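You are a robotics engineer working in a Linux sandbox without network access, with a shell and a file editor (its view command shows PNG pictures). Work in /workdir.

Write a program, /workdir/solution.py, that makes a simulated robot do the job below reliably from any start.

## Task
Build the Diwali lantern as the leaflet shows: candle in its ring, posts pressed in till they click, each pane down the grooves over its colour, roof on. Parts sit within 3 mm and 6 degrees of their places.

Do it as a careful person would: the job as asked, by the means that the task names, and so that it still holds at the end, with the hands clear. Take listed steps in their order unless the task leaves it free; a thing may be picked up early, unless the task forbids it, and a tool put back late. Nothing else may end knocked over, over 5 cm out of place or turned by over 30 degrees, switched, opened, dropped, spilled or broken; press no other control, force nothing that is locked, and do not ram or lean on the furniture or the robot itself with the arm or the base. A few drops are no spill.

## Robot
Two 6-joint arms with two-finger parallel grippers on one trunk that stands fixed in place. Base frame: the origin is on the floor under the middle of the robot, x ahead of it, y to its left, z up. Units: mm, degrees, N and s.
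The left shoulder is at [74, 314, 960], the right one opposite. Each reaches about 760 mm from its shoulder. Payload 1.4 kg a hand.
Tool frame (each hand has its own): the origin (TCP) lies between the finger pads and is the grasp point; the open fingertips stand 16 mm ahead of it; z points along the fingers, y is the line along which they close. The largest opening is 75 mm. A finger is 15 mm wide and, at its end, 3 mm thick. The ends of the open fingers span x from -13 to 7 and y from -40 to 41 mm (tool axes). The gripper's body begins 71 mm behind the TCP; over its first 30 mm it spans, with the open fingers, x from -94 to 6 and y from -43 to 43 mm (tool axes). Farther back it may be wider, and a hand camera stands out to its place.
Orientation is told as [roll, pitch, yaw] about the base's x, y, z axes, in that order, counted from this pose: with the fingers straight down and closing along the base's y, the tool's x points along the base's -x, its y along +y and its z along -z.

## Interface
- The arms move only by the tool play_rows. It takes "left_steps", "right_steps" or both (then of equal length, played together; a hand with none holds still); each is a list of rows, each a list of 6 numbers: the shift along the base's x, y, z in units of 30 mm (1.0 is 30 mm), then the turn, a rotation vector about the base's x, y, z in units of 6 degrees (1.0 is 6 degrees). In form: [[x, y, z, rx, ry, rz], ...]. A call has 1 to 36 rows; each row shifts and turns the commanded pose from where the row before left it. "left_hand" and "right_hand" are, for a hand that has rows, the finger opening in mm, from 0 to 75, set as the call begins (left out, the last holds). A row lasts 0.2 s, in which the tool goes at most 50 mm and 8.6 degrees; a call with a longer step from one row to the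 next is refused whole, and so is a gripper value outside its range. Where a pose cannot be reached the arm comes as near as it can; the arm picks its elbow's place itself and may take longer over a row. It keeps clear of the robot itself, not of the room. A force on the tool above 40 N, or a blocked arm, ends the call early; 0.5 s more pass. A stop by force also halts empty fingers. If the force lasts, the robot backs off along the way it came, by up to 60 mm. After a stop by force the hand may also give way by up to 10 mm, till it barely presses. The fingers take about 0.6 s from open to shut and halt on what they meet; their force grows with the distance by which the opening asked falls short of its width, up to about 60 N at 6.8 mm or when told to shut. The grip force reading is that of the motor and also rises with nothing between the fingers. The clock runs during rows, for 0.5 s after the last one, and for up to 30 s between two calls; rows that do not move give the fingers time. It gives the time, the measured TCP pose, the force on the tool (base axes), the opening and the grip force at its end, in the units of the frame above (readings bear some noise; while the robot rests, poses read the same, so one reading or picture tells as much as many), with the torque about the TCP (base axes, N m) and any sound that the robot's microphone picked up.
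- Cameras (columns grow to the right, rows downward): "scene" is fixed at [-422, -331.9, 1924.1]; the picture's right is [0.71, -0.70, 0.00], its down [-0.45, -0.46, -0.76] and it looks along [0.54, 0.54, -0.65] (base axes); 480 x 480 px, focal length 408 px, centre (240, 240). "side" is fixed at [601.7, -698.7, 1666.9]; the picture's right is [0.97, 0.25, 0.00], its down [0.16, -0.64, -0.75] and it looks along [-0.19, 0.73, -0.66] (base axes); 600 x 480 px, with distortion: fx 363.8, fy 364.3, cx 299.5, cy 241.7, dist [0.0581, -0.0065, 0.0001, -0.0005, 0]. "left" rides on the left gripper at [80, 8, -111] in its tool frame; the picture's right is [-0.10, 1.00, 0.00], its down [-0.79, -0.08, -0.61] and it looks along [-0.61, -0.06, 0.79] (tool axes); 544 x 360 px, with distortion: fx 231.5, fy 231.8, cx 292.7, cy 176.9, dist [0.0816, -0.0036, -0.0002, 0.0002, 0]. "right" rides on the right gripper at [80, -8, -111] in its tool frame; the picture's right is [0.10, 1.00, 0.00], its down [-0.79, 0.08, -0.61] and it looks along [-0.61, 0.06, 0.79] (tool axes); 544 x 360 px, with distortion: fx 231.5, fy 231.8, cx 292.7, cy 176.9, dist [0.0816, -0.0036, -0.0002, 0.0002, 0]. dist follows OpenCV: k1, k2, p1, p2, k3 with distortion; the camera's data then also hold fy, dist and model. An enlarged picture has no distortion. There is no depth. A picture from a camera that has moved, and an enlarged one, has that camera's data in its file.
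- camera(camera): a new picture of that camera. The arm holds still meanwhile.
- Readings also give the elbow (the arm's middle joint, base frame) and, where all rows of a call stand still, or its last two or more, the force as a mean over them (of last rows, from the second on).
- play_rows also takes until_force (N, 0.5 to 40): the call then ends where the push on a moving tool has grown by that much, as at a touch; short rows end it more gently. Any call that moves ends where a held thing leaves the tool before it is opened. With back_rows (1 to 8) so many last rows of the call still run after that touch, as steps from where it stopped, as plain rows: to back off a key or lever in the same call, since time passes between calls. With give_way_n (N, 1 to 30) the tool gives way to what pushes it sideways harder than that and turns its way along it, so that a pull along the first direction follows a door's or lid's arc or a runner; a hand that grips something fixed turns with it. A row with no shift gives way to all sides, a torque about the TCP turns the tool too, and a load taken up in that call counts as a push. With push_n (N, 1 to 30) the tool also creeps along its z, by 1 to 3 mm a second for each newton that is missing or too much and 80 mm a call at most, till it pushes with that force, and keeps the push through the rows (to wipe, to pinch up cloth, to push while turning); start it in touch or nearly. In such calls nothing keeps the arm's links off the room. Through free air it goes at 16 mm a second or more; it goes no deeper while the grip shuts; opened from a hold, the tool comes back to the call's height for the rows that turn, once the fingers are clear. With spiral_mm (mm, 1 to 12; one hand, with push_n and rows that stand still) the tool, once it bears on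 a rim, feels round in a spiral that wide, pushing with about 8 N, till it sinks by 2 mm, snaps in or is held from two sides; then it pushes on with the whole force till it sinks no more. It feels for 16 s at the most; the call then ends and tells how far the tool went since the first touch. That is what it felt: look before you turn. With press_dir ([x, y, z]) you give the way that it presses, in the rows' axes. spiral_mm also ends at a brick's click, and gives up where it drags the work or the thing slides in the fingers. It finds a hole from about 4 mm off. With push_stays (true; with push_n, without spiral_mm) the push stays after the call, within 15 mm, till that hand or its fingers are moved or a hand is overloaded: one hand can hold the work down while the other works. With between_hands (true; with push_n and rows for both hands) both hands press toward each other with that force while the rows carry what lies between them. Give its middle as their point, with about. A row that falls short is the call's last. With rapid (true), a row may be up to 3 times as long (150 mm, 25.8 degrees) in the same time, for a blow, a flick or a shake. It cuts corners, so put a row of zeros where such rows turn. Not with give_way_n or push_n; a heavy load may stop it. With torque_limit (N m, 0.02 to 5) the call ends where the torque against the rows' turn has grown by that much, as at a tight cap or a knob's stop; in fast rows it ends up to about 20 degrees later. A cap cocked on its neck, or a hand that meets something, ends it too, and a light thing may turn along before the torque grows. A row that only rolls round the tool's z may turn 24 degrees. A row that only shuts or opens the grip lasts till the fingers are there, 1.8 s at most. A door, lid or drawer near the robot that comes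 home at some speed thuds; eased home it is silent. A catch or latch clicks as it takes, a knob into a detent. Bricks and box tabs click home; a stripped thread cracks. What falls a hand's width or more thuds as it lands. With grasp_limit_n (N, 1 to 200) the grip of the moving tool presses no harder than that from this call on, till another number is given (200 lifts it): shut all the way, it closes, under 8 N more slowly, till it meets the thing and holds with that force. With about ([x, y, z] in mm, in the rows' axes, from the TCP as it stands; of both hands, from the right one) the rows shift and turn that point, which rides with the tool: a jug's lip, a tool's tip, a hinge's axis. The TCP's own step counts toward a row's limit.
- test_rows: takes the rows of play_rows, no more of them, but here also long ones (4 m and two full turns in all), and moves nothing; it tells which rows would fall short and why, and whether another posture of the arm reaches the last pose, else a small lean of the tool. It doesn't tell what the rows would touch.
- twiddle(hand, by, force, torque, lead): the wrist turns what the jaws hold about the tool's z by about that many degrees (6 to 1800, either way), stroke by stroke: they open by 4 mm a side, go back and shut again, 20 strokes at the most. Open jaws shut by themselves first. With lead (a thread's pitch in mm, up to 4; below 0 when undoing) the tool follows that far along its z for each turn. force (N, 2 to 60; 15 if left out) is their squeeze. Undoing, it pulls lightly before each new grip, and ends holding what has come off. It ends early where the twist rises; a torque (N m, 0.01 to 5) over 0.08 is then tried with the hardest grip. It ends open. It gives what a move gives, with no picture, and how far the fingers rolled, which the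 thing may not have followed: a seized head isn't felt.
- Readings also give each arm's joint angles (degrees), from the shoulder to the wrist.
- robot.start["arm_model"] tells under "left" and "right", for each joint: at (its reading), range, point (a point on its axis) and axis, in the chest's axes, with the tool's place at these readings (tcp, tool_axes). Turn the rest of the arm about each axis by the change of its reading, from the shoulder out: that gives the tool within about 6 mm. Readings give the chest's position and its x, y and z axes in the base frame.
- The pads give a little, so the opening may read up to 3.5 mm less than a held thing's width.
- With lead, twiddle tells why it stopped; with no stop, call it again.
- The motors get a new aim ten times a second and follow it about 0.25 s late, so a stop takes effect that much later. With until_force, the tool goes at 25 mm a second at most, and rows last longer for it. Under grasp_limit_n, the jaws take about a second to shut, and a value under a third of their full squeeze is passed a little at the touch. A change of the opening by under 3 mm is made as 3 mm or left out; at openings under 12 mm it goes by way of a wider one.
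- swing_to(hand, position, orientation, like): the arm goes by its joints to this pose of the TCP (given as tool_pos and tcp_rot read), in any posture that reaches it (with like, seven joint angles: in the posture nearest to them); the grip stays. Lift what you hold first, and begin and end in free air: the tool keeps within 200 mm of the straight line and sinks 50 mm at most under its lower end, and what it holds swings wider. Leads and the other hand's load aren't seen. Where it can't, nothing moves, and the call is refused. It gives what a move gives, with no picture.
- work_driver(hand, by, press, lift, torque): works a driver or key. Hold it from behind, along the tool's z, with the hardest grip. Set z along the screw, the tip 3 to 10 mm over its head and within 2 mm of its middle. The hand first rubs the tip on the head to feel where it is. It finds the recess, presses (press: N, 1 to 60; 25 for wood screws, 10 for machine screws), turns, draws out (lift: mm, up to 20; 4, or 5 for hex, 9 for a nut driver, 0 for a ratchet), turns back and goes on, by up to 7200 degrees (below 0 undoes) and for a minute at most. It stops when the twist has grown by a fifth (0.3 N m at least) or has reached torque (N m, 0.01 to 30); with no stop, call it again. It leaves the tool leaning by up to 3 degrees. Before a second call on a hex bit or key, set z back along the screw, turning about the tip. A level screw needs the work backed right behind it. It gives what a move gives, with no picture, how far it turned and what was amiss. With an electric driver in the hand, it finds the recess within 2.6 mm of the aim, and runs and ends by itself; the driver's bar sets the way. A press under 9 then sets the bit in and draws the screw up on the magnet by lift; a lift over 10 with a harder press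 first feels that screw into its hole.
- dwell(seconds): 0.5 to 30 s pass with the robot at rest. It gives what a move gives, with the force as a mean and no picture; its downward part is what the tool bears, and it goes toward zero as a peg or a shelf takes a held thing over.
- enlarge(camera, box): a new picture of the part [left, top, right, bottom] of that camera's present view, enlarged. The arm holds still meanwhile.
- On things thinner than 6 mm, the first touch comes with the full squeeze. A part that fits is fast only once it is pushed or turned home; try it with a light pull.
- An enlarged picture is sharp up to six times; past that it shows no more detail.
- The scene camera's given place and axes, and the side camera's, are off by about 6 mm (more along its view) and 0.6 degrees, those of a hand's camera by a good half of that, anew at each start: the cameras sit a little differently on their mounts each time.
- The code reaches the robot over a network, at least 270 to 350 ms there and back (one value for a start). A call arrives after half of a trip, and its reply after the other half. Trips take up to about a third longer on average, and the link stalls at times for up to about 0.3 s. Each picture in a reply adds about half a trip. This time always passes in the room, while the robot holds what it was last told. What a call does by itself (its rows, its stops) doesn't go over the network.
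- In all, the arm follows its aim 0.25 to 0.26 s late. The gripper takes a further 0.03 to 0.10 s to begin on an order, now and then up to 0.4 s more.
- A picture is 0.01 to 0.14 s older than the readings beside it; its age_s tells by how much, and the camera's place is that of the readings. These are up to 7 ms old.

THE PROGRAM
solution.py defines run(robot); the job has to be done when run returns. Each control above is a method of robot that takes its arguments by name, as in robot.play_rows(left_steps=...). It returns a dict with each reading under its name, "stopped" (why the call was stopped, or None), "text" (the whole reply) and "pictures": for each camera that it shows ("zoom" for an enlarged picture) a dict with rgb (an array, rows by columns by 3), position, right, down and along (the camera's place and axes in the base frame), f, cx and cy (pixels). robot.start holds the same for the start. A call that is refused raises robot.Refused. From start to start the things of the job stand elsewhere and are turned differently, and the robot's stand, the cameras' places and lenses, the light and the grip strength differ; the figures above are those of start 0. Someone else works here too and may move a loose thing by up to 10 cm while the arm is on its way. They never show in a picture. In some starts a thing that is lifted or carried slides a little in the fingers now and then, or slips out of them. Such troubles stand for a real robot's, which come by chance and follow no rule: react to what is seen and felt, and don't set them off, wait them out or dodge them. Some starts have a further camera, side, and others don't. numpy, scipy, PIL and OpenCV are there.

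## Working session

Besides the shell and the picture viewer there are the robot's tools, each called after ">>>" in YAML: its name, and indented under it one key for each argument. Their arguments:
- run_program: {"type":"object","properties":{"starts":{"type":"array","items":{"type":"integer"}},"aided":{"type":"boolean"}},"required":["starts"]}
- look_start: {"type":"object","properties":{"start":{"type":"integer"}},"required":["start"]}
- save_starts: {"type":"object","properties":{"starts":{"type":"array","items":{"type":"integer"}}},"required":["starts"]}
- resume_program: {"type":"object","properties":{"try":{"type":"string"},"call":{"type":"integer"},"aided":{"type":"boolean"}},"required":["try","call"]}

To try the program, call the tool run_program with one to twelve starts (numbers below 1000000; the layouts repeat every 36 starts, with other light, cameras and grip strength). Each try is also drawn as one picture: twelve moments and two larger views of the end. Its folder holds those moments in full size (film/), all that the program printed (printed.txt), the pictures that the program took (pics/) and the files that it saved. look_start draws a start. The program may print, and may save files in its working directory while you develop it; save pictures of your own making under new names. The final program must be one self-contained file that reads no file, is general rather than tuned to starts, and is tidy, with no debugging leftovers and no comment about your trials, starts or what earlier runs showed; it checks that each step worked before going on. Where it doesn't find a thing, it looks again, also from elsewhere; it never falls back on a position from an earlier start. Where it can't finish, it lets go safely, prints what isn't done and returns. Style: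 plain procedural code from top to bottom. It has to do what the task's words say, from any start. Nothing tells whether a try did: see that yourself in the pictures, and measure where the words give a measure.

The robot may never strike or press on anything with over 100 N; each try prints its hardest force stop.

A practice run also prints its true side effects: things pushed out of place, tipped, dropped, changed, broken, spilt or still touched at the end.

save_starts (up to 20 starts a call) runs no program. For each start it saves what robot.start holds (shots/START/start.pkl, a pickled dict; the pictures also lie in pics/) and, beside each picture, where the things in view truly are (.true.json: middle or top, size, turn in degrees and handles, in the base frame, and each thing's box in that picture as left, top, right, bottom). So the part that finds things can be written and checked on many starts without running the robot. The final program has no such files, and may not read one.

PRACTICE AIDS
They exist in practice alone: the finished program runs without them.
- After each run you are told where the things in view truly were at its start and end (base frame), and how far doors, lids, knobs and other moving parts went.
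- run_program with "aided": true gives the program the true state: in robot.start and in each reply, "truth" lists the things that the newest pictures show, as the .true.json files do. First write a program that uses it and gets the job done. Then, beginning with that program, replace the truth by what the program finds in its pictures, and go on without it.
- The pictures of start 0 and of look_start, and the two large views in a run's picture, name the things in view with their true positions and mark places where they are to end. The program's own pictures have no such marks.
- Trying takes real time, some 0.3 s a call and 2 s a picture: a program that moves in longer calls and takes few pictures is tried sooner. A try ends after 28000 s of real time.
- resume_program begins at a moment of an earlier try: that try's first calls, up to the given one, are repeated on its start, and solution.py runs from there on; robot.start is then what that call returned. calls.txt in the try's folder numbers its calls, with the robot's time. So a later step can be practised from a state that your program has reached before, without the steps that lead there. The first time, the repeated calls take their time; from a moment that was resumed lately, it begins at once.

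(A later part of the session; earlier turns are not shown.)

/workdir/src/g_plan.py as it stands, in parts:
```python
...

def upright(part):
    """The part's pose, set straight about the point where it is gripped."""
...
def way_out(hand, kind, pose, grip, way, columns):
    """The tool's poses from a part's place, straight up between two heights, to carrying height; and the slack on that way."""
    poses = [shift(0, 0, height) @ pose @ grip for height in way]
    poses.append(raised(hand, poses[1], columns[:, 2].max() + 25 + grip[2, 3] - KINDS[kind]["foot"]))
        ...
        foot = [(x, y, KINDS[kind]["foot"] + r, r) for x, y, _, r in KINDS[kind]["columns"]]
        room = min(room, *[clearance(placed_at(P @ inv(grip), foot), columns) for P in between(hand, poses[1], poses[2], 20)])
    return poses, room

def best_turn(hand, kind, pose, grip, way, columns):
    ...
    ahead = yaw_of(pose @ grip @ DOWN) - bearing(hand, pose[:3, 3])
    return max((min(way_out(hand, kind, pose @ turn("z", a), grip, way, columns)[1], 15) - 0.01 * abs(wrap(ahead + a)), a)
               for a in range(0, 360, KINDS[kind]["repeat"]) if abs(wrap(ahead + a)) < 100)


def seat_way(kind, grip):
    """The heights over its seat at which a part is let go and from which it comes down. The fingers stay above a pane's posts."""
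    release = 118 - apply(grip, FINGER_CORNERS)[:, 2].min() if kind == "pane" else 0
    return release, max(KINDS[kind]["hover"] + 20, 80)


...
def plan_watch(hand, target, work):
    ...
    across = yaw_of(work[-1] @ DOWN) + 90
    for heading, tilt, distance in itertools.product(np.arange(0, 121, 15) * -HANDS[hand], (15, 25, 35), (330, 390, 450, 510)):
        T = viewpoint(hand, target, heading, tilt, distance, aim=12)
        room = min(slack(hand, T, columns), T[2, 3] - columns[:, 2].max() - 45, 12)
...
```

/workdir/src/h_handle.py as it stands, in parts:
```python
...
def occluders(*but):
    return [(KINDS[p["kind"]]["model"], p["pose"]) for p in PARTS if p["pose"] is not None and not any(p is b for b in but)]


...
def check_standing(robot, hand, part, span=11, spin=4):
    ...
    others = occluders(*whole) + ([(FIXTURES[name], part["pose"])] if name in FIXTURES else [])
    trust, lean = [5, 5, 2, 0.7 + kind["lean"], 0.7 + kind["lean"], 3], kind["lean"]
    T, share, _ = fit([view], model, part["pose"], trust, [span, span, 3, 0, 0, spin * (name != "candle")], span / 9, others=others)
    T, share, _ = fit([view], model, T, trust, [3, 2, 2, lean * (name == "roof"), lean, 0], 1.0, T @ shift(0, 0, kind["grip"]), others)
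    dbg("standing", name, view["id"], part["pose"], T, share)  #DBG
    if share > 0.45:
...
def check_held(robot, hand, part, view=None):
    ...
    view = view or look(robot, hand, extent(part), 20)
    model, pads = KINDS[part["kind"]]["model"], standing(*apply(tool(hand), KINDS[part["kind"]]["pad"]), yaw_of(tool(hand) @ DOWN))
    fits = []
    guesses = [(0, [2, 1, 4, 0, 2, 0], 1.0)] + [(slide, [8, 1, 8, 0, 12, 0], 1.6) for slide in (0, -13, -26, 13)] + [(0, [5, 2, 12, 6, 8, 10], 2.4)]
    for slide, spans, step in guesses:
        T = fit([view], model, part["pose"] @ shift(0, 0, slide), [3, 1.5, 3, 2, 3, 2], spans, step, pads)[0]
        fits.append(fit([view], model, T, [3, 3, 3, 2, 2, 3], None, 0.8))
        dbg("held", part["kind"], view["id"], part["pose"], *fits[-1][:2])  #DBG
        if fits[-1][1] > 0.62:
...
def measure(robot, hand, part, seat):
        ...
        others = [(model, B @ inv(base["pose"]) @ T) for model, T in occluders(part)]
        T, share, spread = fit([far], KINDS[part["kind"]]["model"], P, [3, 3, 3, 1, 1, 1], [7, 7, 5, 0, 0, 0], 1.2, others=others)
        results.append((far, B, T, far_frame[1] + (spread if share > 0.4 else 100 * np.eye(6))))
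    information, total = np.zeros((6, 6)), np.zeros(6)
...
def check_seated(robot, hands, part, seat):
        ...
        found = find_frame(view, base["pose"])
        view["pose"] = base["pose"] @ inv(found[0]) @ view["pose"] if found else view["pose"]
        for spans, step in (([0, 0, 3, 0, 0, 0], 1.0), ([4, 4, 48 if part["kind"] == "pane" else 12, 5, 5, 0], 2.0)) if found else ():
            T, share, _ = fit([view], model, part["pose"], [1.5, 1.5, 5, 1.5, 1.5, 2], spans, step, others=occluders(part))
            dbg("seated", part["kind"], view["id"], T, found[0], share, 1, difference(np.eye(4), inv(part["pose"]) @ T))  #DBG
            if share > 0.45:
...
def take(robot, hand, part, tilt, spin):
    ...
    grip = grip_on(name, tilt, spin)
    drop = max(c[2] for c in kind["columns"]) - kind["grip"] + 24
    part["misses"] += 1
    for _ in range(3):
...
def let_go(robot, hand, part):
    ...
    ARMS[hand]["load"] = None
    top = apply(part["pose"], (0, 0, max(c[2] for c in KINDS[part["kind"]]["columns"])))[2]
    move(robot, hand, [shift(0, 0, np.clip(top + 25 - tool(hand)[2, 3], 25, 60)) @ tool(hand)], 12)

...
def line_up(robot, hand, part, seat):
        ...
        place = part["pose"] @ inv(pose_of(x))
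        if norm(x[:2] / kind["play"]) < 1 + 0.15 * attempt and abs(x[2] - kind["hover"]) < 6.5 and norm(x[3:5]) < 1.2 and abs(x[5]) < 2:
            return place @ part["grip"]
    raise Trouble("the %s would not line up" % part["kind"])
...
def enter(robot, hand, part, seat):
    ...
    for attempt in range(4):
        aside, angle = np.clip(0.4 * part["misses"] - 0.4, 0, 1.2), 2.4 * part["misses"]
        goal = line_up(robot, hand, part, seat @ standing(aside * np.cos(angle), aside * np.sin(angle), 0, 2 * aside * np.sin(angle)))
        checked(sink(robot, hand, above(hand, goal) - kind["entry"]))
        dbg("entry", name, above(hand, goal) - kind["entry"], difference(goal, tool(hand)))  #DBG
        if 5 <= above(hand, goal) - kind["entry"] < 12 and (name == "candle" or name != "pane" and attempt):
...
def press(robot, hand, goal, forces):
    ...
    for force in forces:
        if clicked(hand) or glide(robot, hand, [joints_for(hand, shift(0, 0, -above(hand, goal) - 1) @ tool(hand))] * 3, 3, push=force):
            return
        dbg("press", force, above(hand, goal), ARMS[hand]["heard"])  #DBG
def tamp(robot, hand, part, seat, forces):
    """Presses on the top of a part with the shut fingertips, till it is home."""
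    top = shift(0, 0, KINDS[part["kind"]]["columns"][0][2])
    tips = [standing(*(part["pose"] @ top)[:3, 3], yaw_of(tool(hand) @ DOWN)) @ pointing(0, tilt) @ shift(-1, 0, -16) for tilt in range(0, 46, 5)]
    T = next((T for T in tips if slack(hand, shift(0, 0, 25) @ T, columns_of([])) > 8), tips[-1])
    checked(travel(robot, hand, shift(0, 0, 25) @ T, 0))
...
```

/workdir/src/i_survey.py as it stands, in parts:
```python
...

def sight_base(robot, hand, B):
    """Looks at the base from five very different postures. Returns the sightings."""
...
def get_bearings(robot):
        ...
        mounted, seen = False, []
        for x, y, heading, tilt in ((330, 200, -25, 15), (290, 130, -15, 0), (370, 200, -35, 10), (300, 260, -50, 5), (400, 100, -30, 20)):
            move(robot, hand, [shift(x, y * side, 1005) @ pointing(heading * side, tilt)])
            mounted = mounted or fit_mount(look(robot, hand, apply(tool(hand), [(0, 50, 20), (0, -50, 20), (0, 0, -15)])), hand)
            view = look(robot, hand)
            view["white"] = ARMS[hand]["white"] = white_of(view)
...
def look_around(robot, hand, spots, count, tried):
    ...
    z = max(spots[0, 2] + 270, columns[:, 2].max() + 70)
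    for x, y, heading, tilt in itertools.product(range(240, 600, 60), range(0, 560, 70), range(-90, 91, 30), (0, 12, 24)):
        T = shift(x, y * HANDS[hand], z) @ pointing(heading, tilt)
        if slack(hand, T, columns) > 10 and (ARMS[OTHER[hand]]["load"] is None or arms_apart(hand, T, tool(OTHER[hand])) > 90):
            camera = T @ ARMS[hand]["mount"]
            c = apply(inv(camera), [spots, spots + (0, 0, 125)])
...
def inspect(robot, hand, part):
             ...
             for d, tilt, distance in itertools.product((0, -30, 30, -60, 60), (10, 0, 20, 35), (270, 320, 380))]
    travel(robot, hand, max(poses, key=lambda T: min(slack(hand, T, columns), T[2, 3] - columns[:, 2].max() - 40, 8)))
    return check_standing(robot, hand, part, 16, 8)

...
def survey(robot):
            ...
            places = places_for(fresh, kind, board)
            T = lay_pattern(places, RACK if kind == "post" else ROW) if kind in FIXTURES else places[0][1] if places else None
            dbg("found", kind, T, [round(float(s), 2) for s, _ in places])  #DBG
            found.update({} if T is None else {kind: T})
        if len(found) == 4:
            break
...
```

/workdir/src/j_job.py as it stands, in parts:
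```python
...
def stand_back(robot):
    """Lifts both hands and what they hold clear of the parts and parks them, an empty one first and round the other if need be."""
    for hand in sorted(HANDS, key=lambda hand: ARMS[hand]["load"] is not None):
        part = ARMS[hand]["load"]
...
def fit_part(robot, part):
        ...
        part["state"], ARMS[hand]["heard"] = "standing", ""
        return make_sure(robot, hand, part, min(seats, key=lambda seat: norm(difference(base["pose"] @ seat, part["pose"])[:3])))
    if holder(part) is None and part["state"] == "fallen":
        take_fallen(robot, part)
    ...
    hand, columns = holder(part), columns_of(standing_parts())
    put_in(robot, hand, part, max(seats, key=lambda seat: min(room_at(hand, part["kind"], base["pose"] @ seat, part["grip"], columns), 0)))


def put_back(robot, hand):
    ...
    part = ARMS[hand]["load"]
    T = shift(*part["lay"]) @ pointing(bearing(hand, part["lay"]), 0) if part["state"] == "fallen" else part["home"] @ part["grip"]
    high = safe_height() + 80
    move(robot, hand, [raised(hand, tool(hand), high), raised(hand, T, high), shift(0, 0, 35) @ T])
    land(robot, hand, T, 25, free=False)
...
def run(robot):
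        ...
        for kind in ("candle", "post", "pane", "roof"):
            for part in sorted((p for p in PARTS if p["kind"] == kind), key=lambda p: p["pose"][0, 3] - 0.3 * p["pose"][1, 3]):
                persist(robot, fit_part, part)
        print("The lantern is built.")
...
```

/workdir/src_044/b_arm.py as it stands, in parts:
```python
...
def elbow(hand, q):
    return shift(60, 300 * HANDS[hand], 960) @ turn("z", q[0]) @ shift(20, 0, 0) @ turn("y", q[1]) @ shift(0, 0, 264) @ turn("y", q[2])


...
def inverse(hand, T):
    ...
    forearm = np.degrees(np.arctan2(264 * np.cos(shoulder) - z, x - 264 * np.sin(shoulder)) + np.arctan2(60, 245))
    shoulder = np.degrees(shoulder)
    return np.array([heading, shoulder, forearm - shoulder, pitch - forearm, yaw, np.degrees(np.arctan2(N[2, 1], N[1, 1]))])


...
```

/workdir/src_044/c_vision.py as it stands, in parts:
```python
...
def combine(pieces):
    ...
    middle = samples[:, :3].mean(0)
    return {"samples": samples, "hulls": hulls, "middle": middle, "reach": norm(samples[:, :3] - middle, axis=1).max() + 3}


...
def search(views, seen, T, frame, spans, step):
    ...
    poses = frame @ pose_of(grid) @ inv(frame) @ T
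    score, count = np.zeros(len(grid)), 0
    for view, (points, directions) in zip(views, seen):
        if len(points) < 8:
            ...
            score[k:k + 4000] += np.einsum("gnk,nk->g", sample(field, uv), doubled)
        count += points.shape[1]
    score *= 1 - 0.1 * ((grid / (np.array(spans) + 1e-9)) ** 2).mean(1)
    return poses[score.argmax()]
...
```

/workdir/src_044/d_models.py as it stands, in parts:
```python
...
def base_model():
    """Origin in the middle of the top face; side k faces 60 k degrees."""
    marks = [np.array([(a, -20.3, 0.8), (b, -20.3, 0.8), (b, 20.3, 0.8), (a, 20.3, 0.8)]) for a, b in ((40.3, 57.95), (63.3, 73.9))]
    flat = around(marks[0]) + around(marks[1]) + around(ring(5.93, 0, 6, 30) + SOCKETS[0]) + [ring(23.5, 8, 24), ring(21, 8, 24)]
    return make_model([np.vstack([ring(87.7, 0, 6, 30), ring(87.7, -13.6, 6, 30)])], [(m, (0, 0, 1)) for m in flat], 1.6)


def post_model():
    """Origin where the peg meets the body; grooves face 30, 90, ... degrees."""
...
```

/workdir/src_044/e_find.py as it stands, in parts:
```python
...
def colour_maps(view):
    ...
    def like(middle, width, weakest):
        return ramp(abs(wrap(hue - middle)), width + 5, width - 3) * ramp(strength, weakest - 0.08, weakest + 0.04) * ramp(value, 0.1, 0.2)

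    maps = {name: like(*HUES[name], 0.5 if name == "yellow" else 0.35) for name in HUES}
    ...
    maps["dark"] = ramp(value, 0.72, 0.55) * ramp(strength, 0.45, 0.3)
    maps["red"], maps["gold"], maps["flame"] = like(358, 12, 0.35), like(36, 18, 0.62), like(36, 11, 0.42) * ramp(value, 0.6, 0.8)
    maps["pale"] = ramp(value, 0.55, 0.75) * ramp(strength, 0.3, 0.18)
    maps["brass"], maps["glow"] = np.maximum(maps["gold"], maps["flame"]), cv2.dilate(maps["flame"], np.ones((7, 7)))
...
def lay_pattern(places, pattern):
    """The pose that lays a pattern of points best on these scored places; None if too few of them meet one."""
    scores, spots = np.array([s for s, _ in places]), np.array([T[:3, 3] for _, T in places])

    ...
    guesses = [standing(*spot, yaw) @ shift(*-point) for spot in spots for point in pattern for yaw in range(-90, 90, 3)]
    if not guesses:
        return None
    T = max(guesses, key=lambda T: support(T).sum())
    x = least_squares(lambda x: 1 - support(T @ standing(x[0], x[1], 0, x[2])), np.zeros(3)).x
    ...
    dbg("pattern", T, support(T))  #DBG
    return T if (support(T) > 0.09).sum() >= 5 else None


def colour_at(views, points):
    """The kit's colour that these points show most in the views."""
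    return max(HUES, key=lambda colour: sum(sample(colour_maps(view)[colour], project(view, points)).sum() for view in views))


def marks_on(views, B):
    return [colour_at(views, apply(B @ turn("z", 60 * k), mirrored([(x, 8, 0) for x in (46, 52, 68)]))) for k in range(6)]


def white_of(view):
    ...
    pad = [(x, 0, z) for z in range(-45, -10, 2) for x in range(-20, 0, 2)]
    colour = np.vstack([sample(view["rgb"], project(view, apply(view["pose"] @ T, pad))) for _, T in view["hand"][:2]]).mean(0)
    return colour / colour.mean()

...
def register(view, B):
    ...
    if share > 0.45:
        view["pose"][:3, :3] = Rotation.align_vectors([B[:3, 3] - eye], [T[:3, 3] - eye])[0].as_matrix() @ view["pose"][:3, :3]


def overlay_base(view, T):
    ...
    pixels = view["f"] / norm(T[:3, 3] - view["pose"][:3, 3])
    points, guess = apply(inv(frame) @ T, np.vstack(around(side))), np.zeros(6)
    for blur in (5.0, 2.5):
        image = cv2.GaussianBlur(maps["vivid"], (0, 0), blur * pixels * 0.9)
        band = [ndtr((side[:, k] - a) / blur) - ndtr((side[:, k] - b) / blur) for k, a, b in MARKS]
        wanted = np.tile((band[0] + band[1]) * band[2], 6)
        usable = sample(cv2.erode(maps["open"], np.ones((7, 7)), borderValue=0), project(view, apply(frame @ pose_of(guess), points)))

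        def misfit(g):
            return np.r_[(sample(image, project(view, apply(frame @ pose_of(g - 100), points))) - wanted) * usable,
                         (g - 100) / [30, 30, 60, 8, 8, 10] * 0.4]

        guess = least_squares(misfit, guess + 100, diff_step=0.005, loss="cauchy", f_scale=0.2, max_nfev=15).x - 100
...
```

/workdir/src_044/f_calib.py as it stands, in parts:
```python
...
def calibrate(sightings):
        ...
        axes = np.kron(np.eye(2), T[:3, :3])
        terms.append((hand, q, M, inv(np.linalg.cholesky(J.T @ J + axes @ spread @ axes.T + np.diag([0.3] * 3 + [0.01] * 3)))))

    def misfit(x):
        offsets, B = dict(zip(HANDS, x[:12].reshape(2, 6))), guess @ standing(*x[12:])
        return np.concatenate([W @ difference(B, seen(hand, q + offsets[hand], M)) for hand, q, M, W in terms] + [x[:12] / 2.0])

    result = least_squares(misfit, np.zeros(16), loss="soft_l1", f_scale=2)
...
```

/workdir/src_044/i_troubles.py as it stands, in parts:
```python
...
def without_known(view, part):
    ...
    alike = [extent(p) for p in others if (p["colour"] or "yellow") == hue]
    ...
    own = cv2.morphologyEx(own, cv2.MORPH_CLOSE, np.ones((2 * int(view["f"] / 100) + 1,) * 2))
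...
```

```bash
cd /workdir && ls runs/044_start72 && cat > final.py <<'E'
import glob,ast,re
s=''.join(open(f).read() for f in sorted(glob.glob('/workdir/src/[a-j]_*.py')))
s='\n'.join(l for l in s.split('\n') if not l.endswith('#DBG')).rstrip()+'\n'
open('/workdir/final_out.py','w').write(s)
t=ast.parse(s)
loads=[n.id for n in ast.walk(t) if isinstance(n,ast.Name) and isinstance(n.ctx,ast.Load)]
for n in t.body:
    names=[n.name] if isinstance(n,(ast.FunctionDef,ast.ClassDef)) else [x.id for g in getattr(n,'targets',[]) for x in ast.walk(g) if isinstance(x,ast.Name)]
    for a in names:
        if a not in loads: print('unused',a)
    if isinstance(n,ast.FunctionDef):
        ld={x.id for x in ast.walk(n) if isinstance(x,ast.Name) and isinstance(x.ctx,ast.Load)}
        st={x.id for x in ast.walk(n) if isinstance(x,ast.Name) and isinstance(x.ctx,ast.Store)}|{x.arg for x in ast.walk(n) if isinstance(x,ast.arg)}
        if st-ld-{'_'}: print(n.name,'unused locals',st-ld-{'_'})
import builtins
defined={x.id for x in ast.walk(t) if isinstance(x,ast.Name) and isinstance(x.ctx,ast.Store)}|{x.arg for x in ast.walk(t) if isinstance(x,ast.arg)}|{n.name for n in ast.walk(t) if isinstance(n,(ast.FunctionDef,ast.ClassDef,ast.ExceptHandler))}|{(a.asname or a.name) for n in ast.walk(t) if isinstance(n,(ast.Import,ast.ImportFrom)) for a in n.names}|set(dir(builtins))
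print('undefined',set(loads)-defined)
L=s.split('\n'); print(len(L),'lines;',{w:sum(len(l)>w for l in L) for w in (100,110,120,130,140)})
E
python final.py; which black yapf autopep8 ruff; python -c "import black" 2>&1 | tail -1
```

```text
calls.txt
film
film.png
log.pkl
pics
printed.txt
solution.py
search unused locals {'count'}
unused run
undefined set()
1827 lines; {100: 225, 110: 139, 120: 68, 130: 26, 140: 5}
ModuleNotFoundError: No module named 'black'which: no black in (/usr/local/sbin:/usr/local/bin:/usr/sbin:/usr/bin:/sbin:/bin)
which: no yapf in (/usr/local/sbin:/usr/local/bin:/usr/sbin:/usr/bin:/sbin:/bin)
which: no autopep8 in (/usr/local/sbin:/usr/local/bin:/usr/sbin:/usr/bin:/sbin:/bin)
which: no ruff in (/usr/local/sbin:/usr/local/bin:/usr/sbin:/usr/bin:/sbin:/bin)
```

```bash
cd /workdir && awk 'length>120 && !/#DBG$/ {print FILENAME":"FNR":"length}' src/[a-j]_*.py | sed 's/src\///' | tr '\n' ' '
```

```text
b_arm.py:14:135 b_arm.py:35:124 b_arm.py:129:126 c_vision.py:36:123 c_vision.py:178:121 d_models.py:19:132 d_models.py:20:129 d_models.py:21:121 e_find.py:28:139 e_find.py:33:130 e_find.py:89:128 e_find.py:91:152 e_find.py:95:123 e_find.py:105:121 e_find.py:117:126 e_find.py:121:122 e_find.py:127:127 e_find.py:148:127 e_find.py:162:134 f_calib.py:30:127 f_calib.py:34:128 g_plan.py:101:127 g_plan.py:107:126 g_plan.py:114:122 g_plan.py:119:130 g_plan.py:148:127 h_handle.py:16:124 h_handle.py:33:132 h_handle.py:34:135 h_handle.py:46:131 h_handle.py:48:148 h_handle.py:91:130 h_handle.py:113:134 h_handle.py:114:123 h_handle.py:229:136 h_handle.py:243:134 h_handle.py:264:136 h_handle.py:272:146 i_survey.py:36:139 i_survey.py:38:128 i_survey.py:58:122 i_survey.py:60:127 i_survey.py:88:127 i_survey.py:95:131 i_survey.py:108:126 i_survey.py:131:126 i_troubles.py:9:126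 i_troubles.py:12:121 i_troubles.py:25:138 i_troubles.py:38:137 i_troubles.py:85:126 i_troubles.py:98:123 i_troubles.py:114:129 i_troubles.py:116:146 i_troubles.py:120:130 i_troubles.py:131:138 i_troubles.py:137:121 i_troubles.py:155:135 i_troubles.py:162:148 i_troubles.py:175:124 i_troubles.py:183:132 i_troubles.py:232:126 i_troubles.py:239:124 j_job.py:4:131 j_job.py:83:129 j_job.py:91:139 j_job.py:97:131 j_job.py:113:127 
```

```bash
cd /workdir && cp -r src src_045 && cat > wrap.py <<'E'
import tokenize,io,glob,ast,sys
W=120
for f in sorted(glob.glob('src/[a-j]_*.py')):
    s=open(f).read(); before=ast.dump(ast.parse(s)); L=s.split('\n'); stack=[]; cands={}; prev=None
    for t in tokenize.generate_tokens(io.StringIO(s).readline):
        r,c=t.start
        if stack and prev and prev.end[0]==r and (prev.string==',' or t.string in('for','if','else','and','or','+')) and t.string not in ')]}':
            cands.setdefault(r,[]).append((c,len(stack),stack[-1],0 if t.string=='for' else 1 if prev.string==',' else 2))
        if t.type==tokenize.OP and t.string in '([{': stack.append(c+1)
        if t.type==tokenize.OP and t.string in ')]}': stack.pop()
        prev=t
    for r,l in enumerate(list(L),1):
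        if len(l)>W and not l.endswith('#DBG'):
            ok=[(d,k,-c,ind) for c,d,ind,k in cands.get(r,[]) if len(l[:c].rstrip())<=W and ind+len(l[c:])<=W and ind<62 and c-ind>12]
            if ok:
                d,k,c,ind=min(ok); L[r-1]=l[:-c].rstrip()+'\n'+' '*ind+l[-c:]; print(f[4],r,'\n'+L[r-1])
            else: print('MANUAL',f,r)
    s2='\n'.join(L); assert ast.dump(ast.parse(s2))==before
    if len(sys.argv)>1: open(f,'w').write(s2)
E
python wrap.py | grep MANUAL | tr '\n' ' '
```

```text
MANUAL src/e_find.py 33 MANUAL src/g_plan.py 101 MANUAL src/g_plan.py 119 MANUAL src/h_handle.py 229 MANUAL src/i_troubles.py 114 MANUAL src/i_troubles.py 120 MANUAL src/i_troubles.py 155 MANUAL src/i_troubles.py 232 MANUAL src/j_job.py 4 
```

```bash
cd /workdir && python - <<'E'
from sub import sub
sub('c_vision.py','''    score, count = np.zeros(len(grid)), 0
''','''    score = np.zeros(len(grid))
''')
sub('c_vision.py','''        count += points.shape[1]
''','')
sub('c_vision.py','''    return {"samples": samples, "hulls": hulls, "middle": middle, "reach": norm(samples[:, :3] - middle, axis=1).max() + 3}
''','''    reach = norm(samples[:, :3] - middle, axis=1).max() + 3
    return {"samples": samples, "hulls": hulls, "middle": middle, "reach": reach}
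''')
sub('b_arm.py','''    return shift(60, 300 * HANDS[hand], 960) @ turn("z", q[0]) @ shift(20, 0, 0) @ turn("y", q[1]) @ shift(0, 0, 264) @ turn("y", q[2])
''','''    shoulder = shift(60, 300 * HANDS[hand], 960) @ turn("z", q[0]) @ shift(20, 0, 0) @ turn("y", q[1])
    return shoulder @ shift(0, 0, 264) @ turn("y", q[2])
''')
sub('b_arm.py','''    return np.array([heading, shoulder, forearm - shoulder, pitch - forearm, yaw, np.degrees(np.arctan2(N[2, 1], N[1, 1]))])
''','''    return np.array([heading, shoulder, forearm - shoulder, pitch - forearm, yaw, roll])
''')
sub('b_arm.py','''    shoulder = np.degrees(shoulder)
''','''    shoulder, roll = np.degrees([shoulder, np.arctan2(N[2, 1], N[1, 1])])
''')
sub('d_models.py','''    marks = [np.array([(a, -20.3, 0.8), (b, -20.3, 0.8), (b, 20.3, 0.8), (a, 20.3, 0.8)]) for a, b in ((40.3, 57.95), (63.3, 73.9))]
    flat = around(marks[0]) + around(marks[1]) + around(ring(5.93, 0, 6, 30) + SOCKETS[0]) + [ring(23.5, 8, 24), ring(21, 8, 24)]
    return make_model([np.vstack([ring(87.7, 0, 6, 30), ring(87.7, -13.6, 6, 30)])], [(m, (0, 0, 1)) for m in flat], 1.6)
''','''    marks = [np.array([(a, -20.3, 0.8), (b, -20.3, 0.8), (b, 20.3, 0.8), (a, 20.3, 0.8)])
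             for a, b in ((40.3, 57.95), (63.3, 73.9))]
    holes, holder_rim = around(ring(5.93, 0, 6, 30) + SOCKETS[0]), [ring(23.5, 8, 24), ring(21, 8, 24)]
    prints = [(corners, (0, 0, 1)) for corners in around(marks[0]) + around(marks[1]) + holes + holder_rim]
    return make_model([np.vstack([ring(87.7, 0, 6, 30), ring(87.7, -13.6, 6, 30)])], prints, 1.6)
''')
sub('e_find.py','''        return ramp(abs(wrap(hue - middle)), width + 5, width - 3) * ramp(strength, weakest - 0.08, weakest + 0.04) * ramp(value, 0.1, 0.2)
''','''        near = ramp(abs(wrap(hue - middle)), width + 5, width - 3)
        return near * ramp(strength, weakest - 0.08, weakest + 0.04) * ramp(value, 0.1, 0.2)
''')
sub('e_find.py','''    maps["red"], maps["gold"], maps["flame"] = like(358, 12, 0.35), like(36, 18, 0.62), like(36, 11, 0.42) * ramp(value, 0.6, 0.8)
''','''    maps["red"], maps["gold"] = like(358, 12, 0.35), like(36, 18, 0.62)
    maps["flame"] = like(36, 11, 0.42) * ramp(value, 0.6, 0.8)
''')
sub('e_find.py','''    return max(HUES, key=lambda colour: sum(sample(colour_maps(view)[colour], project(view, points)).sum() for view in views))
''','''    def shown(colour):
        return sum(sample(colour_maps(view)[colour], project(view, points)).sum() for view in views)

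    return max(HUES, key=shown)
''')
sub('e_find.py','''    return [colour_at(views, apply(B @ turn("z", 60 * k), mirrored([(x, 8, 0) for x in (46, 52, 68)]))) for k in range(6)]
''','''    """The colours of the six marks on a base at pose B."""
    return [colour_at(views, apply(B, mark)) for mark in around(mirrored([(x, 8, 0) for x in (46, 52, 68)]))]
''')
sub('e_find.py','''    colour = np.vstack([sample(view["rgb"], project(view, apply(view["pose"] @ T, pad))) for _, T in view["hand"][:2]]).mean(0)
''','''    pads = np.vstack([apply(view["pose"] @ T, pad) for _, T in view["hand"][:2]])
    colour = sample(view["rgb"], project(view, pads)).mean(0)
''')
sub('e_find.py','''        view["pose"][:3, :3] = Rotation.align_vectors([B[:3, 3] - eye], [T[:3, 3] - eye])[0].as_matrix() @ view["pose"][:3, :3]
''','''        correction = Rotation.align_vectors([B[:3, 3] - eye], [T[:3, 3] - eye])[0].as_matrix()
        view["pose"][:3, :3] = correction @ view["pose"][:3, :3]
''')
sub('e_find.py','''        usable = sample(cv2.erode(maps["open"], np.ones((7, 7)), borderValue=0), project(view, apply(frame @ pose_of(guess), points)))

        def misfit(g):
            return np.r_[(sample(image, project(view, apply(frame @ pose_of(g - 100), points))) - wanted) * usable,
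                         (g - 100) / [30, 30, 60, 8, 8, 10] * 0.4]
''','''        usable = read(cv2.erode(maps["open"], np.ones((7, 7)), borderValue=0), guess)

        def misfit(g):
            return np.r_[(read(image, g - 100) - wanted) * usable, (g - 100) / [30, 30, 60, 8, 8, 10] * 0.4]
''')
sub('e_find.py','''np.vstack(around(side))), np.zeros(6)
''','''np.vstack(around(side))), np.zeros(6)

    def read(image, offset):
        return sample(image, project(view, apply(frame @ pose_of(offset), points)))

''')
sub('f_calib.py','''        terms.append((hand, q, M, inv(np.linalg.cholesky(J.T @ J + axes @ spread @ axes.T + np.diag([0.3] * 3 + [0.01] * 3)))))
''','''        doubt = J.T @ J + axes @ spread @ axes.T + np.diag([0.3] * 3 + [0.01] * 3)
        terms.append((hand, q, M, inv(np.linalg.cholesky(doubt))))
''')
sub('f_calib.py','''        return np.concatenate([W @ difference(B, seen(hand, q + offsets[hand], M)) for hand, q, M, W in terms] + [x[:12] / 2.0])
''','''        errors = [W @ difference(B, seen(hand, q + offsets[hand], M)) for hand, q, M, W in terms]
        return np.concatenate(errors + [x[:12] / 2.0])
''')
sub('g_plan.py','''    """The tool's poses from a part's place, straight up between two heights, to carrying height; and the slack on that way."""
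''','''    """The tool's poses at two heights over a part's place and at carrying height, and the slack on that way."""
''')
sub('g_plan.py','''        room = min(room, *[clearance(placed_at(P @ inv(grip), foot), columns) for P in between(hand, poses[1], poses[2], 20)])
''','''        for P in between(hand, poses[1], poses[2], 20):
            room = min(room, clearance(placed_at(P @ inv(grip), foot), columns))
''')
sub('g_plan.py','''    return max((min(way_out(hand, kind, pose @ turn("z", a), grip, way, columns)[1], 15) - 0.01 * abs(wrap(ahead + a)), a)
               for a in range(0, 360, KINDS[kind]["repeat"]) if abs(wrap(ahead + a)) < 100)
''','''    rooms = {a: way_out(hand, kind, pose @ turn("z", a), grip, way, columns)[1]
             for a in range(0, 360, KINDS[kind]["repeat"]) if abs(wrap(ahead + a)) < 100}
    return max((min(room, 15) - 0.01 * abs(wrap(ahead + a)), a) for a, room in rooms.items())
''')
sub('g_plan.py','''    """The heights over its seat at which a part is let go and from which it comes down. The fingers stay above a pane's posts."""
''','''    """The heights over its seat at which a part is let go and from which it comes down.

    The fingers stay above the posts that guide a pane; it slides the rest of the way."""
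''')
sub('g_plan.py','''    for heading, tilt, distance in itertools.product(np.arange(0, 121, 15) * -HANDS[hand], (15, 25, 35), (330, 390, 450, 510)):
''','''    headings = np.arange(0, 121, 15) * -HANDS[hand]
    for heading, tilt, distance in itertools.product(headings, (15, 25, 35), (330, 390, 450, 510)):
''')
sub('h_handle.py','''    return [(KINDS[p["kind"]]["model"], p["pose"]) for p in PARTS if p["pose"] is not None and not any(p is b for b in but)]
''','''    known = [p for p in PARTS if p["pose"] is not None and not any(p is other for other in but)]
    return [(KINDS[p["kind"]]["model"], p["pose"]) for p in known]
''')
sub('h_handle.py','''    trust, lean = [5, 5, 2, 0.7 + kind["lean"], 0.7 + kind["lean"], 3], kind["lean"]
    T, share, _ = fit([view], model, part["pose"], trust, [span, span, 3, 0, 0, spin * (name != "candle")], span / 9, others=others)
    T, share, _ = fit([view], model, T, trust, [3, 2, 2, lean * (name == "roof"), lean, 0], 1.0, T @ shift(0, 0, kind["grip"]), others)
''','''    trust = [5, 5, 2, 0.7 + kind["lean"], 0.7 + kind["lean"], 3]
    wide = [span, span, 3, 0, 0, spin * (name != "candle")]
    narrow = [3, 2, 2, kind["lean"] * (name == "roof"), kind["lean"], 0]
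    T = fit([view], model, part["pose"], trust, wide, span / 9, others=others)[0]
    T, share, _ = fit([view], model, T, trust, narrow, 1.0, T @ shift(0, 0, kind["grip"]), others)
''')
sub('h_handle.py','''    model, pads = KINDS[part["kind"]]["model"], standing(*apply(tool(hand), KINDS[part["kind"]]["pad"]), yaw_of(tool(hand) @ DOWN))
    fits = []
    guesses = [(0, [2, 1, 4, 0, 2, 0], 1.0)] + [(slide, [8, 1, 8, 0, 12, 0], 1.6) for slide in (0, -13, -26, 13)] + [(0, [5, 2, 12, 6, 8, 10], 2.4)]
    for slide, spans, step in guesses:
''','''    model, fits = KINDS[part["kind"]]["model"], []
    pads = standing(*apply(tool(hand), KINDS[part["kind"]]["pad"]), yaw_of(tool(hand) @ DOWN))
    slid = [(slide, [8, 1, 8, 0, 12, 0], 1.6) for slide in (0, -13, -26, 13)]
    for slide, spans, step in [(0, [2, 1, 4, 0, 2, 0], 1.0)] + slid + [(0, [5, 2, 12, 6, 8, 10], 2.4)]:
''')
sub('h_handle.py','''        T, share, spread = fit([far], KINDS[part["kind"]]["model"], P, [3, 3, 3, 1, 1, 1], [7, 7, 5, 0, 0, 0], 1.2, others=others)
''','''        model = KINDS[part["kind"]]["model"]
        T, share, spread = fit([far], model, P, [3, 3, 3, 1, 1, 1], [7, 7, 5, 0, 0, 0], 1.2, others=others)
''')
sub('h_handle.py','''        view["pose"] = base["pose"] @ inv(found[0]) @ view["pose"] if found else view["pose"]
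        for spans, step in (([0, 0, 3, 0, 0, 0], 1.0), ([4, 4, 48 if part["kind"] == "pane" else 12, 5, 5, 0], 2.0)) if found else ():
            T, share, _ = fit([view], model, part["pose"], [1.5, 1.5, 5, 1.5, 1.5, 2], spans, step, others=occluders(part))
''','''        if found is None:
            continue
        view["pose"], others = base["pose"] @ inv(found[0]) @ view["pose"], occluders(part)
        for spans, step in (([0, 0, 3, 0, 0, 0], 1.0), ([4, 4, 48 if part["kind"] == "pane" else 12, 5, 5, 0], 2.0)):
            T, share, _ = fit([view], model, part["pose"], [1.5, 1.5, 5, 1.5, 1.5, 2], spans, step, others=others)
''')
sub('h_handle.py','''        if norm(x[:2] / kind["play"]) < 1 + 0.15 * attempt and abs(x[2] - kind["hover"]) < 6.5 and norm(x[3:5]) < 1.2 and abs(x[5]) < 2:
''','''        centred = norm(x[:2] / kind["play"]) < 1 + 0.15 * attempt and abs(x[2] - kind["hover"]) < 6.5
        if centred and norm(x[3:5]) < 1.2 and abs(x[5]) < 2:
''')
sub('h_handle.py','''        aside, angle = np.clip(0.4 * part["misses"] - 0.4, 0, 1.2), 2.4 * part["misses"]
        goal = line_up(robot, hand, part, seat @ standing(aside * np.cos(angle), aside * np.sin(angle), 0, 2 * aside * np.sin(angle)))
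''','''        aside, angle = np.clip(0.4 * part["misses"] - 0.4, 0, 1.2), 2.4 * part["misses"]
        x, y = aside * np.cos(angle), aside * np.sin(angle)
        goal = line_up(robot, hand, part, seat @ standing(x, y, 0, 2 * y))
''')
sub('h_handle.py','''        if clicked(hand) or glide(robot, hand, [joints_for(hand, shift(0, 0, -above(hand, goal) - 1) @ tool(hand))] * 3, 3, push=force):
''','''        home = joints_for(hand, shift(0, 0, -above(hand, goal) - 1) @ tool(hand))
        if clicked(hand) or glide(robot, hand, [home] * 3, 3, push=force):
''')
sub('h_handle.py','''    top = shift(0, 0, KINDS[part["kind"]]["columns"][0][2])
    tips = [standing(*(part["pose"] @ top)[:3, 3], yaw_of(tool(hand) @ DOWN)) @ pointing(0, tilt) @ shift(-1, 0, -16) for tilt in range(0, 46, 5)]
''','''    top = standing(*apply(part["pose"], (0, 0, height_of(part))), yaw_of(tool(hand) @ DOWN))
    tips = [top @ pointing(0, tilt) @ shift(-1, 0, -16) for tilt in range(0, 46, 5)]
''')
sub('h_handle.py','''    drop = max(c[2] for c in kind["columns"]) - kind["grip"] + 24
''','''    drop = height_of(part) - kind["grip"] + 24
''')
sub('h_handle.py','''    top = apply(part["pose"], (0, 0, max(c[2] for c in KINDS[part["kind"]]["columns"])))[2]
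''','''    top = apply(part["pose"], (0, 0, height_of(part)))[2]
''')
sub('g_plan.py','''def upright(part):''','''def height_of(part):
    return max(top for _, _, top, _ in KINDS[part["kind"]]["columns"])


def upright(part):''')
sub('i_survey.py','''        for x, y, heading, tilt in ((330, 200, -25, 15), (290, 130, -15, 0), (370, 200, -35, 10), (300, 260, -50, 5), (400, 100, -30, 20)):
            move(robot, hand, [shift(x, y * side, 1005) @ pointing(heading * side, tilt)])
            mounted = mounted or fit_mount(look(robot, hand, apply(tool(hand), [(0, 50, 20), (0, -50, 20), (0, 0, -15)])), hand)
''','''        for x, y, heading, tilt in LOOKOUTS:
            move(robot, hand, [shift(x, y * side, 1005) @ pointing(heading * side, tilt)])
            fingers = apply(tool(hand), [(0, 50, 20), (0, -50, 20), (0, 0, -15)])
            mounted = mounted or fit_mount(look(robot, hand, fingers), hand)
''')
sub('i_survey.py','''def sight_base(robot, hand, B):''','''# Where (x, y, heading, tilt) the left hand looks over the table in front of the robot; the right one mirrors it.
LOOKOUTS = [(330, 200, -25, 15), (290, 130, -15, 0), (370, 200, -35, 10), (300, 260, -50, 5), (400, 100, -30, 20)]


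def sight_base(robot, hand, B):''')
sub('i_survey.py','''    for x, y, heading, tilt in itertools.product(range(240, 600, 60), range(0, 560, 70), range(-90, 91, 30), (0, 12, 24)):
        T = shift(x, y * HANDS[hand], z) @ pointing(heading, tilt)
        if slack(hand, T, columns) > 10 and (ARMS[OTHER[hand]]["load"] is None or arms_apart(hand, T, tool(OTHER[hand])) > 90):
''','''    places, alone = itertools.product(range(240, 600, 60), range(0, 560, 70)), ARMS[OTHER[hand]]["load"] is None
    for (x, y), heading, tilt in itertools.product(places, range(-90, 91, 30), (0, 12, 24)):
        T = shift(x, y * HANDS[hand], z) @ pointing(heading, tilt)
        if slack(hand, T, columns) > 10 and (alone or arms_apart(hand, T, tool(OTHER[hand])) > 90):
''')
sub('i_survey.py','''    travel(robot, hand, max(poses, key=lambda T: min(slack(hand, T, columns), T[2, 3] - columns[:, 2].max() - 40, 8)))
''','''    travel(robot, hand, max(poses, key=lambda T: min(slack(hand, T, columns), T[2, 3] - columns[:, 2].max() - 40, 8)))
''')
sub('i_survey.py','''            T = lay_pattern(places, RACK if kind == "post" else ROW) if kind in FIXTURES else places[0][1] if places else None
            dbg("found", kind, T, [round(float(s), 2) for s, _ in places])  #DBG
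            found.update({} if T is None else {kind: T})
''','''            if kind in FIXTURES:
                places = lay_pattern(places, RACK if kind == "post" else ROW)
            dbg("found", kind, places)  #DBG
            if places:
                found[kind] = places[0][1]
''')
sub('e_find.py','''    """The pose that lays a pattern of points best on these scored places; None if too few of them meet one."""
''','''    """Lays a pattern of points on these scored places. Returns [(score, pose)], or [] if too few of them meet one."""
''')
sub('e_find.py','''    if not guesses:
        return None
''','''    if not guesses:
        return []
''')
sub('e_find.py','''    return T if (support(T) > 0.09).sum() >= 5 else None
''','''    return [(support(T).mean(), T)] if (support(T) > 0.09).sum() >= 5 else []
''')
sub('i_troubles.py','''    """The base's pose, turned by sixths so that its colours lie as they are known to, and else as near as may be to its last."""
    T = T @ turn("z", 60 * round(wrap(yaw_of(last) - yaw_of(T)) / 60))
    return max((T @ turn("z", angle) for angle in (0, 60, -60)), key=lambda B: sum(map(str.__eq__, marks_on(views, B), part_of("base")["marks"])))
''','''    """The base's pose, turned by sixths so that its colours lie as they are known to, and else as it last lay."""
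    T, marks = T @ turn("z", 60 * round(wrap(yaw_of(last) - yaw_of(T)) / 60)), np.array(part_of("base")["marks"])
    return max((T @ turn("z", angle) for angle in (0, 60, -60)), key=lambda B: (marks == marks_on(views, B)).sum())
''')
sub('i_troubles.py','''    """Looks for the base where it was, or a part in the seats it may have dropped into; then round there, then farther afield."""
''','''    """Looks for the base where it was, or for a part in the seats it may have dropped into; then ever farther round."""
''')
sub('i_troubles.py','''        spots = np.array([(last[0, 3] + x, last[1, 3] + y, board) for x, y in itertools.product(np.linspace(-reach, reach, 9), repeat=2)])
''','''        offsets = np.linspace(-reach, reach, 9)
        spots = np.array([(last[0, 3] + x, last[1, 3] + y, board) for x in offsets for y in offsets])
''')
sub('i_troubles.py','''        options = [("fallen", T) for T in likeliest(fallen_places(views, name, board), part)] if part is not base else []
''','''        options = [("fallen", T) for T in likeliest([] if part is base else fallen_places(views, name, board), part)]
''')
sub('i_troubles.py','''    """The grips, in its own frame, that take a fallen part: the roof by its knob, the others near an end, a pane also by its faces."""
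''','''    """The grips, in its own frame, that take a fallen part.

    The roof is taken by its knob, the others near an end, and a pane also by its faces."""
''')
sub('i_troubles.py','''    floor, chance = min(extent(part)[:, 2].min(), part_of("base")["pose"][2, 3] - 14), np.random.default_rng(part["misses"])
''','''    floor = min(extent(part)[:, 2].min(), part_of("base")["pose"][2, 3] - 14)
    chance = np.random.default_rng(part["misses"])
''')
sub('i_troubles.py','''            plans.append((min(room, 10) + min(aside, 5) - 12 * T[2, 2] + 4 * part["misses"] * chance.random(), hand, grip, opening))
''','''            merit = min(room, 10) + min(aside, 5) - 12 * T[2, 2]
            plans.append((merit + 4 * part["misses"] * chance.random(), hand, grip, opening))
''')
sub('i_troubles.py','''    """The part's pose in the air, and the grip with which the other hand takes it there: upright, or else by its free end."""
''','''    """The part's pose in the air, and the grip with which the other hand takes it: upright, or else by its free end."""
''')
sub('i_troubles.py','''    alike += [apply(base["pose"] @ turn("z", 60 * k), mirrored([(40, 20, 0), (74, 20, 0)])) for k in range(6) if base["marks"][k] == hue]
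''','''    marks = zip(base["marks"], around(mirrored([(40, 20, 0), (74, 20, 0)])))
    alike += [apply(base["pose"], corners) for shade, corners in marks if shade == hue]
''')
sub('i_troubles.py','''        return sample(view["maps"]["open"], project(view, extent(part))).mean() / norm(view["pose"][:3, 3] - middle[:3, 3])
''','''        free = sample(view["maps"]["open"], project(view, extent(part))).mean()
        return free / norm(view["pose"][:3, 3] - middle[:3, 3])
''')
sub('i_troubles.py','''    fits = []
    for way in DOUBTS[part["kind"]][0]:
        T = guess @ MIDDLE @ way @ inv(MIDDLE)
        for ranges, step in ((spans, 2.0), ([3, 2, 2, 2, 4, 8], 1.1)):
            T, share, _ = fit([view], KINDS[part["kind"]]["model"], T, [8, 5, 5, 5, 6, 10], ranges, step, guess @ MIDDLE, occluders(part))
''','''    model, fits = KINDS[part["kind"]]["model"], []
    for way in DOUBTS[part["kind"]][0]:
        T = guess @ MIDDLE @ way @ inv(MIDDLE)
        for ranges, step in ((spans, 2.0), ([3, 2, 2, 2, 4, 8], 1.1)):
            T, share, _ = fit([view], model, T, [8, 5, 5, 5, 6, 10], ranges, step, guess @ MIDDLE, occluders(part))
''')
sub('i_troubles.py','''        if score > 0.1 and len(chosen) < 3 and all(norm(difference(P @ MIDDLE, T @ MIDDLE)[:3]) > 15 for P in taken + chosen):
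''','''        apart = all(norm(difference(P @ MIDDLE, T @ MIDDLE)[:3]) > 15 for P in taken + chosen)
        if score > 0.1 and len(chosen) < 3 and apart:
''')
sub('j_job.py','''    """Lifts both hands and what they hold clear of the parts and parks them, an empty one first and round the other if need be."""
''','''    """Lifts both hands and what they hold clear of the parts and parks them, round each other if need be."""
''')
sub('j_job.py','''        return make_sure(robot, hand, part, min(seats, key=lambda seat: norm(difference(base["pose"] @ seat, part["pose"])[:3])))
''','''        seat = min(seats, key=lambda seat: norm(difference(base["pose"] @ seat, part["pose"])[:3]))
        make_sure(robot, hand, part, seat)
        return
''')
sub('j_job.py','''    put_in(robot, hand, part, max(seats, key=lambda seat: min(room_at(hand, part["kind"], base["pose"] @ seat, part["grip"], columns), 0)))
''','''    rooms = [min(room_at(hand, part["kind"], base["pose"] @ seat, part["grip"], columns), 0) for seat in seats]
    put_in(robot, hand, part, seats[np.argmax(rooms)])
''')
sub('j_job.py','''    T = shift(*part["lay"]) @ pointing(bearing(hand, part["lay"]), 0) if part["state"] == "fallen" else part["home"] @ part["grip"]
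    high = safe_height() + 80
''','''    T, high = part["home"] @ part["grip"], safe_height() + 80
    if part["state"] == "fallen":
        T = shift(*part["lay"]) @ pointing(bearing(hand, part["lay"]), 0)
''')
sub('j_job.py','''            for part in sorted((p for p in PARTS if p["kind"] == kind), key=lambda p: p["pose"][0, 3] - 0.3 * p["pose"][1, 3]):
''','''            parts = [p for p in PARTS if p["kind"] == kind]
            for part in sorted(parts, key=lambda p: p["pose"][0, 3] - 0.3 * p["pose"][1, 3]):
''')
E
python wrap.py w; python final.py
```

```text
b 130 
    return [foot @ turn("z", a + (b - a) * s) @ at @ pose_of(move * s) @ inv(at) @ A
            for s in np.arange(1, count + 1) / count]
c 178 
            slopes.append(np.array([((project(view, apply(N, points)) - uv) * normals).sum(1) / 0.01
                                    for N in nudged]).T)
e 91 
ROOF_LOOKS = [("red", True, np.vstack([ring(76, 16, 6, 30), ring(64, 17, 6), ring(40, 32, 6)])),
              ("red", False, ring(88, 6, 6)),
e 93 
CANDLE_LOOKS = [("glow", True, column((48, 54))), ("pale", True, ring(16, 42, 12)), ("pale", True, ring(16, 15, 8)),
                ("brass", False, ring(24, 50, 12))]
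e 97 
    return [(colour, True, PANE_FACE), (colour, False, PANE_FACE * (1, 1.7, 1)),
            (colour, False, mirrored([(0, 15, 119)]))]
e 107 
    guesses = [standing(*spot, yaw) @ shift(*-point) for spot in spots for point in pattern
               for yaw in range(-90, 90, 3)]
i 94 
        return [place for colour in colours
                for place in scan(views, pane_looks(colour), board, range(0, 180, 30), 4.0, 25, 5)]
i 101 
    return [place for looks in (BASE_LOOKS, FRAME_LOOKS)
            for place in scan(views, looks, board + 14, range(0, 60, 10), 5.0, 60, 3)]
i 114 
    PARTS.append({"kind": kind, "pose": pose, "home": pose, "seat": None, "colour": colour, "misses": 0,
                  "state": "standing"})
i 9 
            "roof": (np.vstack([ring(72, -52, 12), ring(72, -41, 18), ring(50, -30, 12), ring(26, -19, 6)]),
                     (0.3, 0.3, 1.5))}
i 12 
DOUBTS = {"post": ([turn("x", end) @ turn("z", roll) for end in (0, 180) for roll in (0, -20, 20)],
                   [10, 2, 7, 2, 8, 0]),
i 168 
        grips = [cross_grip(height, tilt, spin + side, depth)
                 for height, tilt, side, depth in itertools.product(heights, angles, (0, 180), depths)]
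i 247 
        grips += [(-10, cross_grip(87, tilt, spin, 10)) for tilt in (90, 70, -90, -110)
                  for spin in spins if name == "pane"]
unused run
undefined set()
1895 lines; {100: 184, 110: 85, 120: 0, 130: 0, 140: 0}
```

```bash
cd /workdir && ./mk.sh && cp -r src src_046
```

```text
1943 solution.py
```

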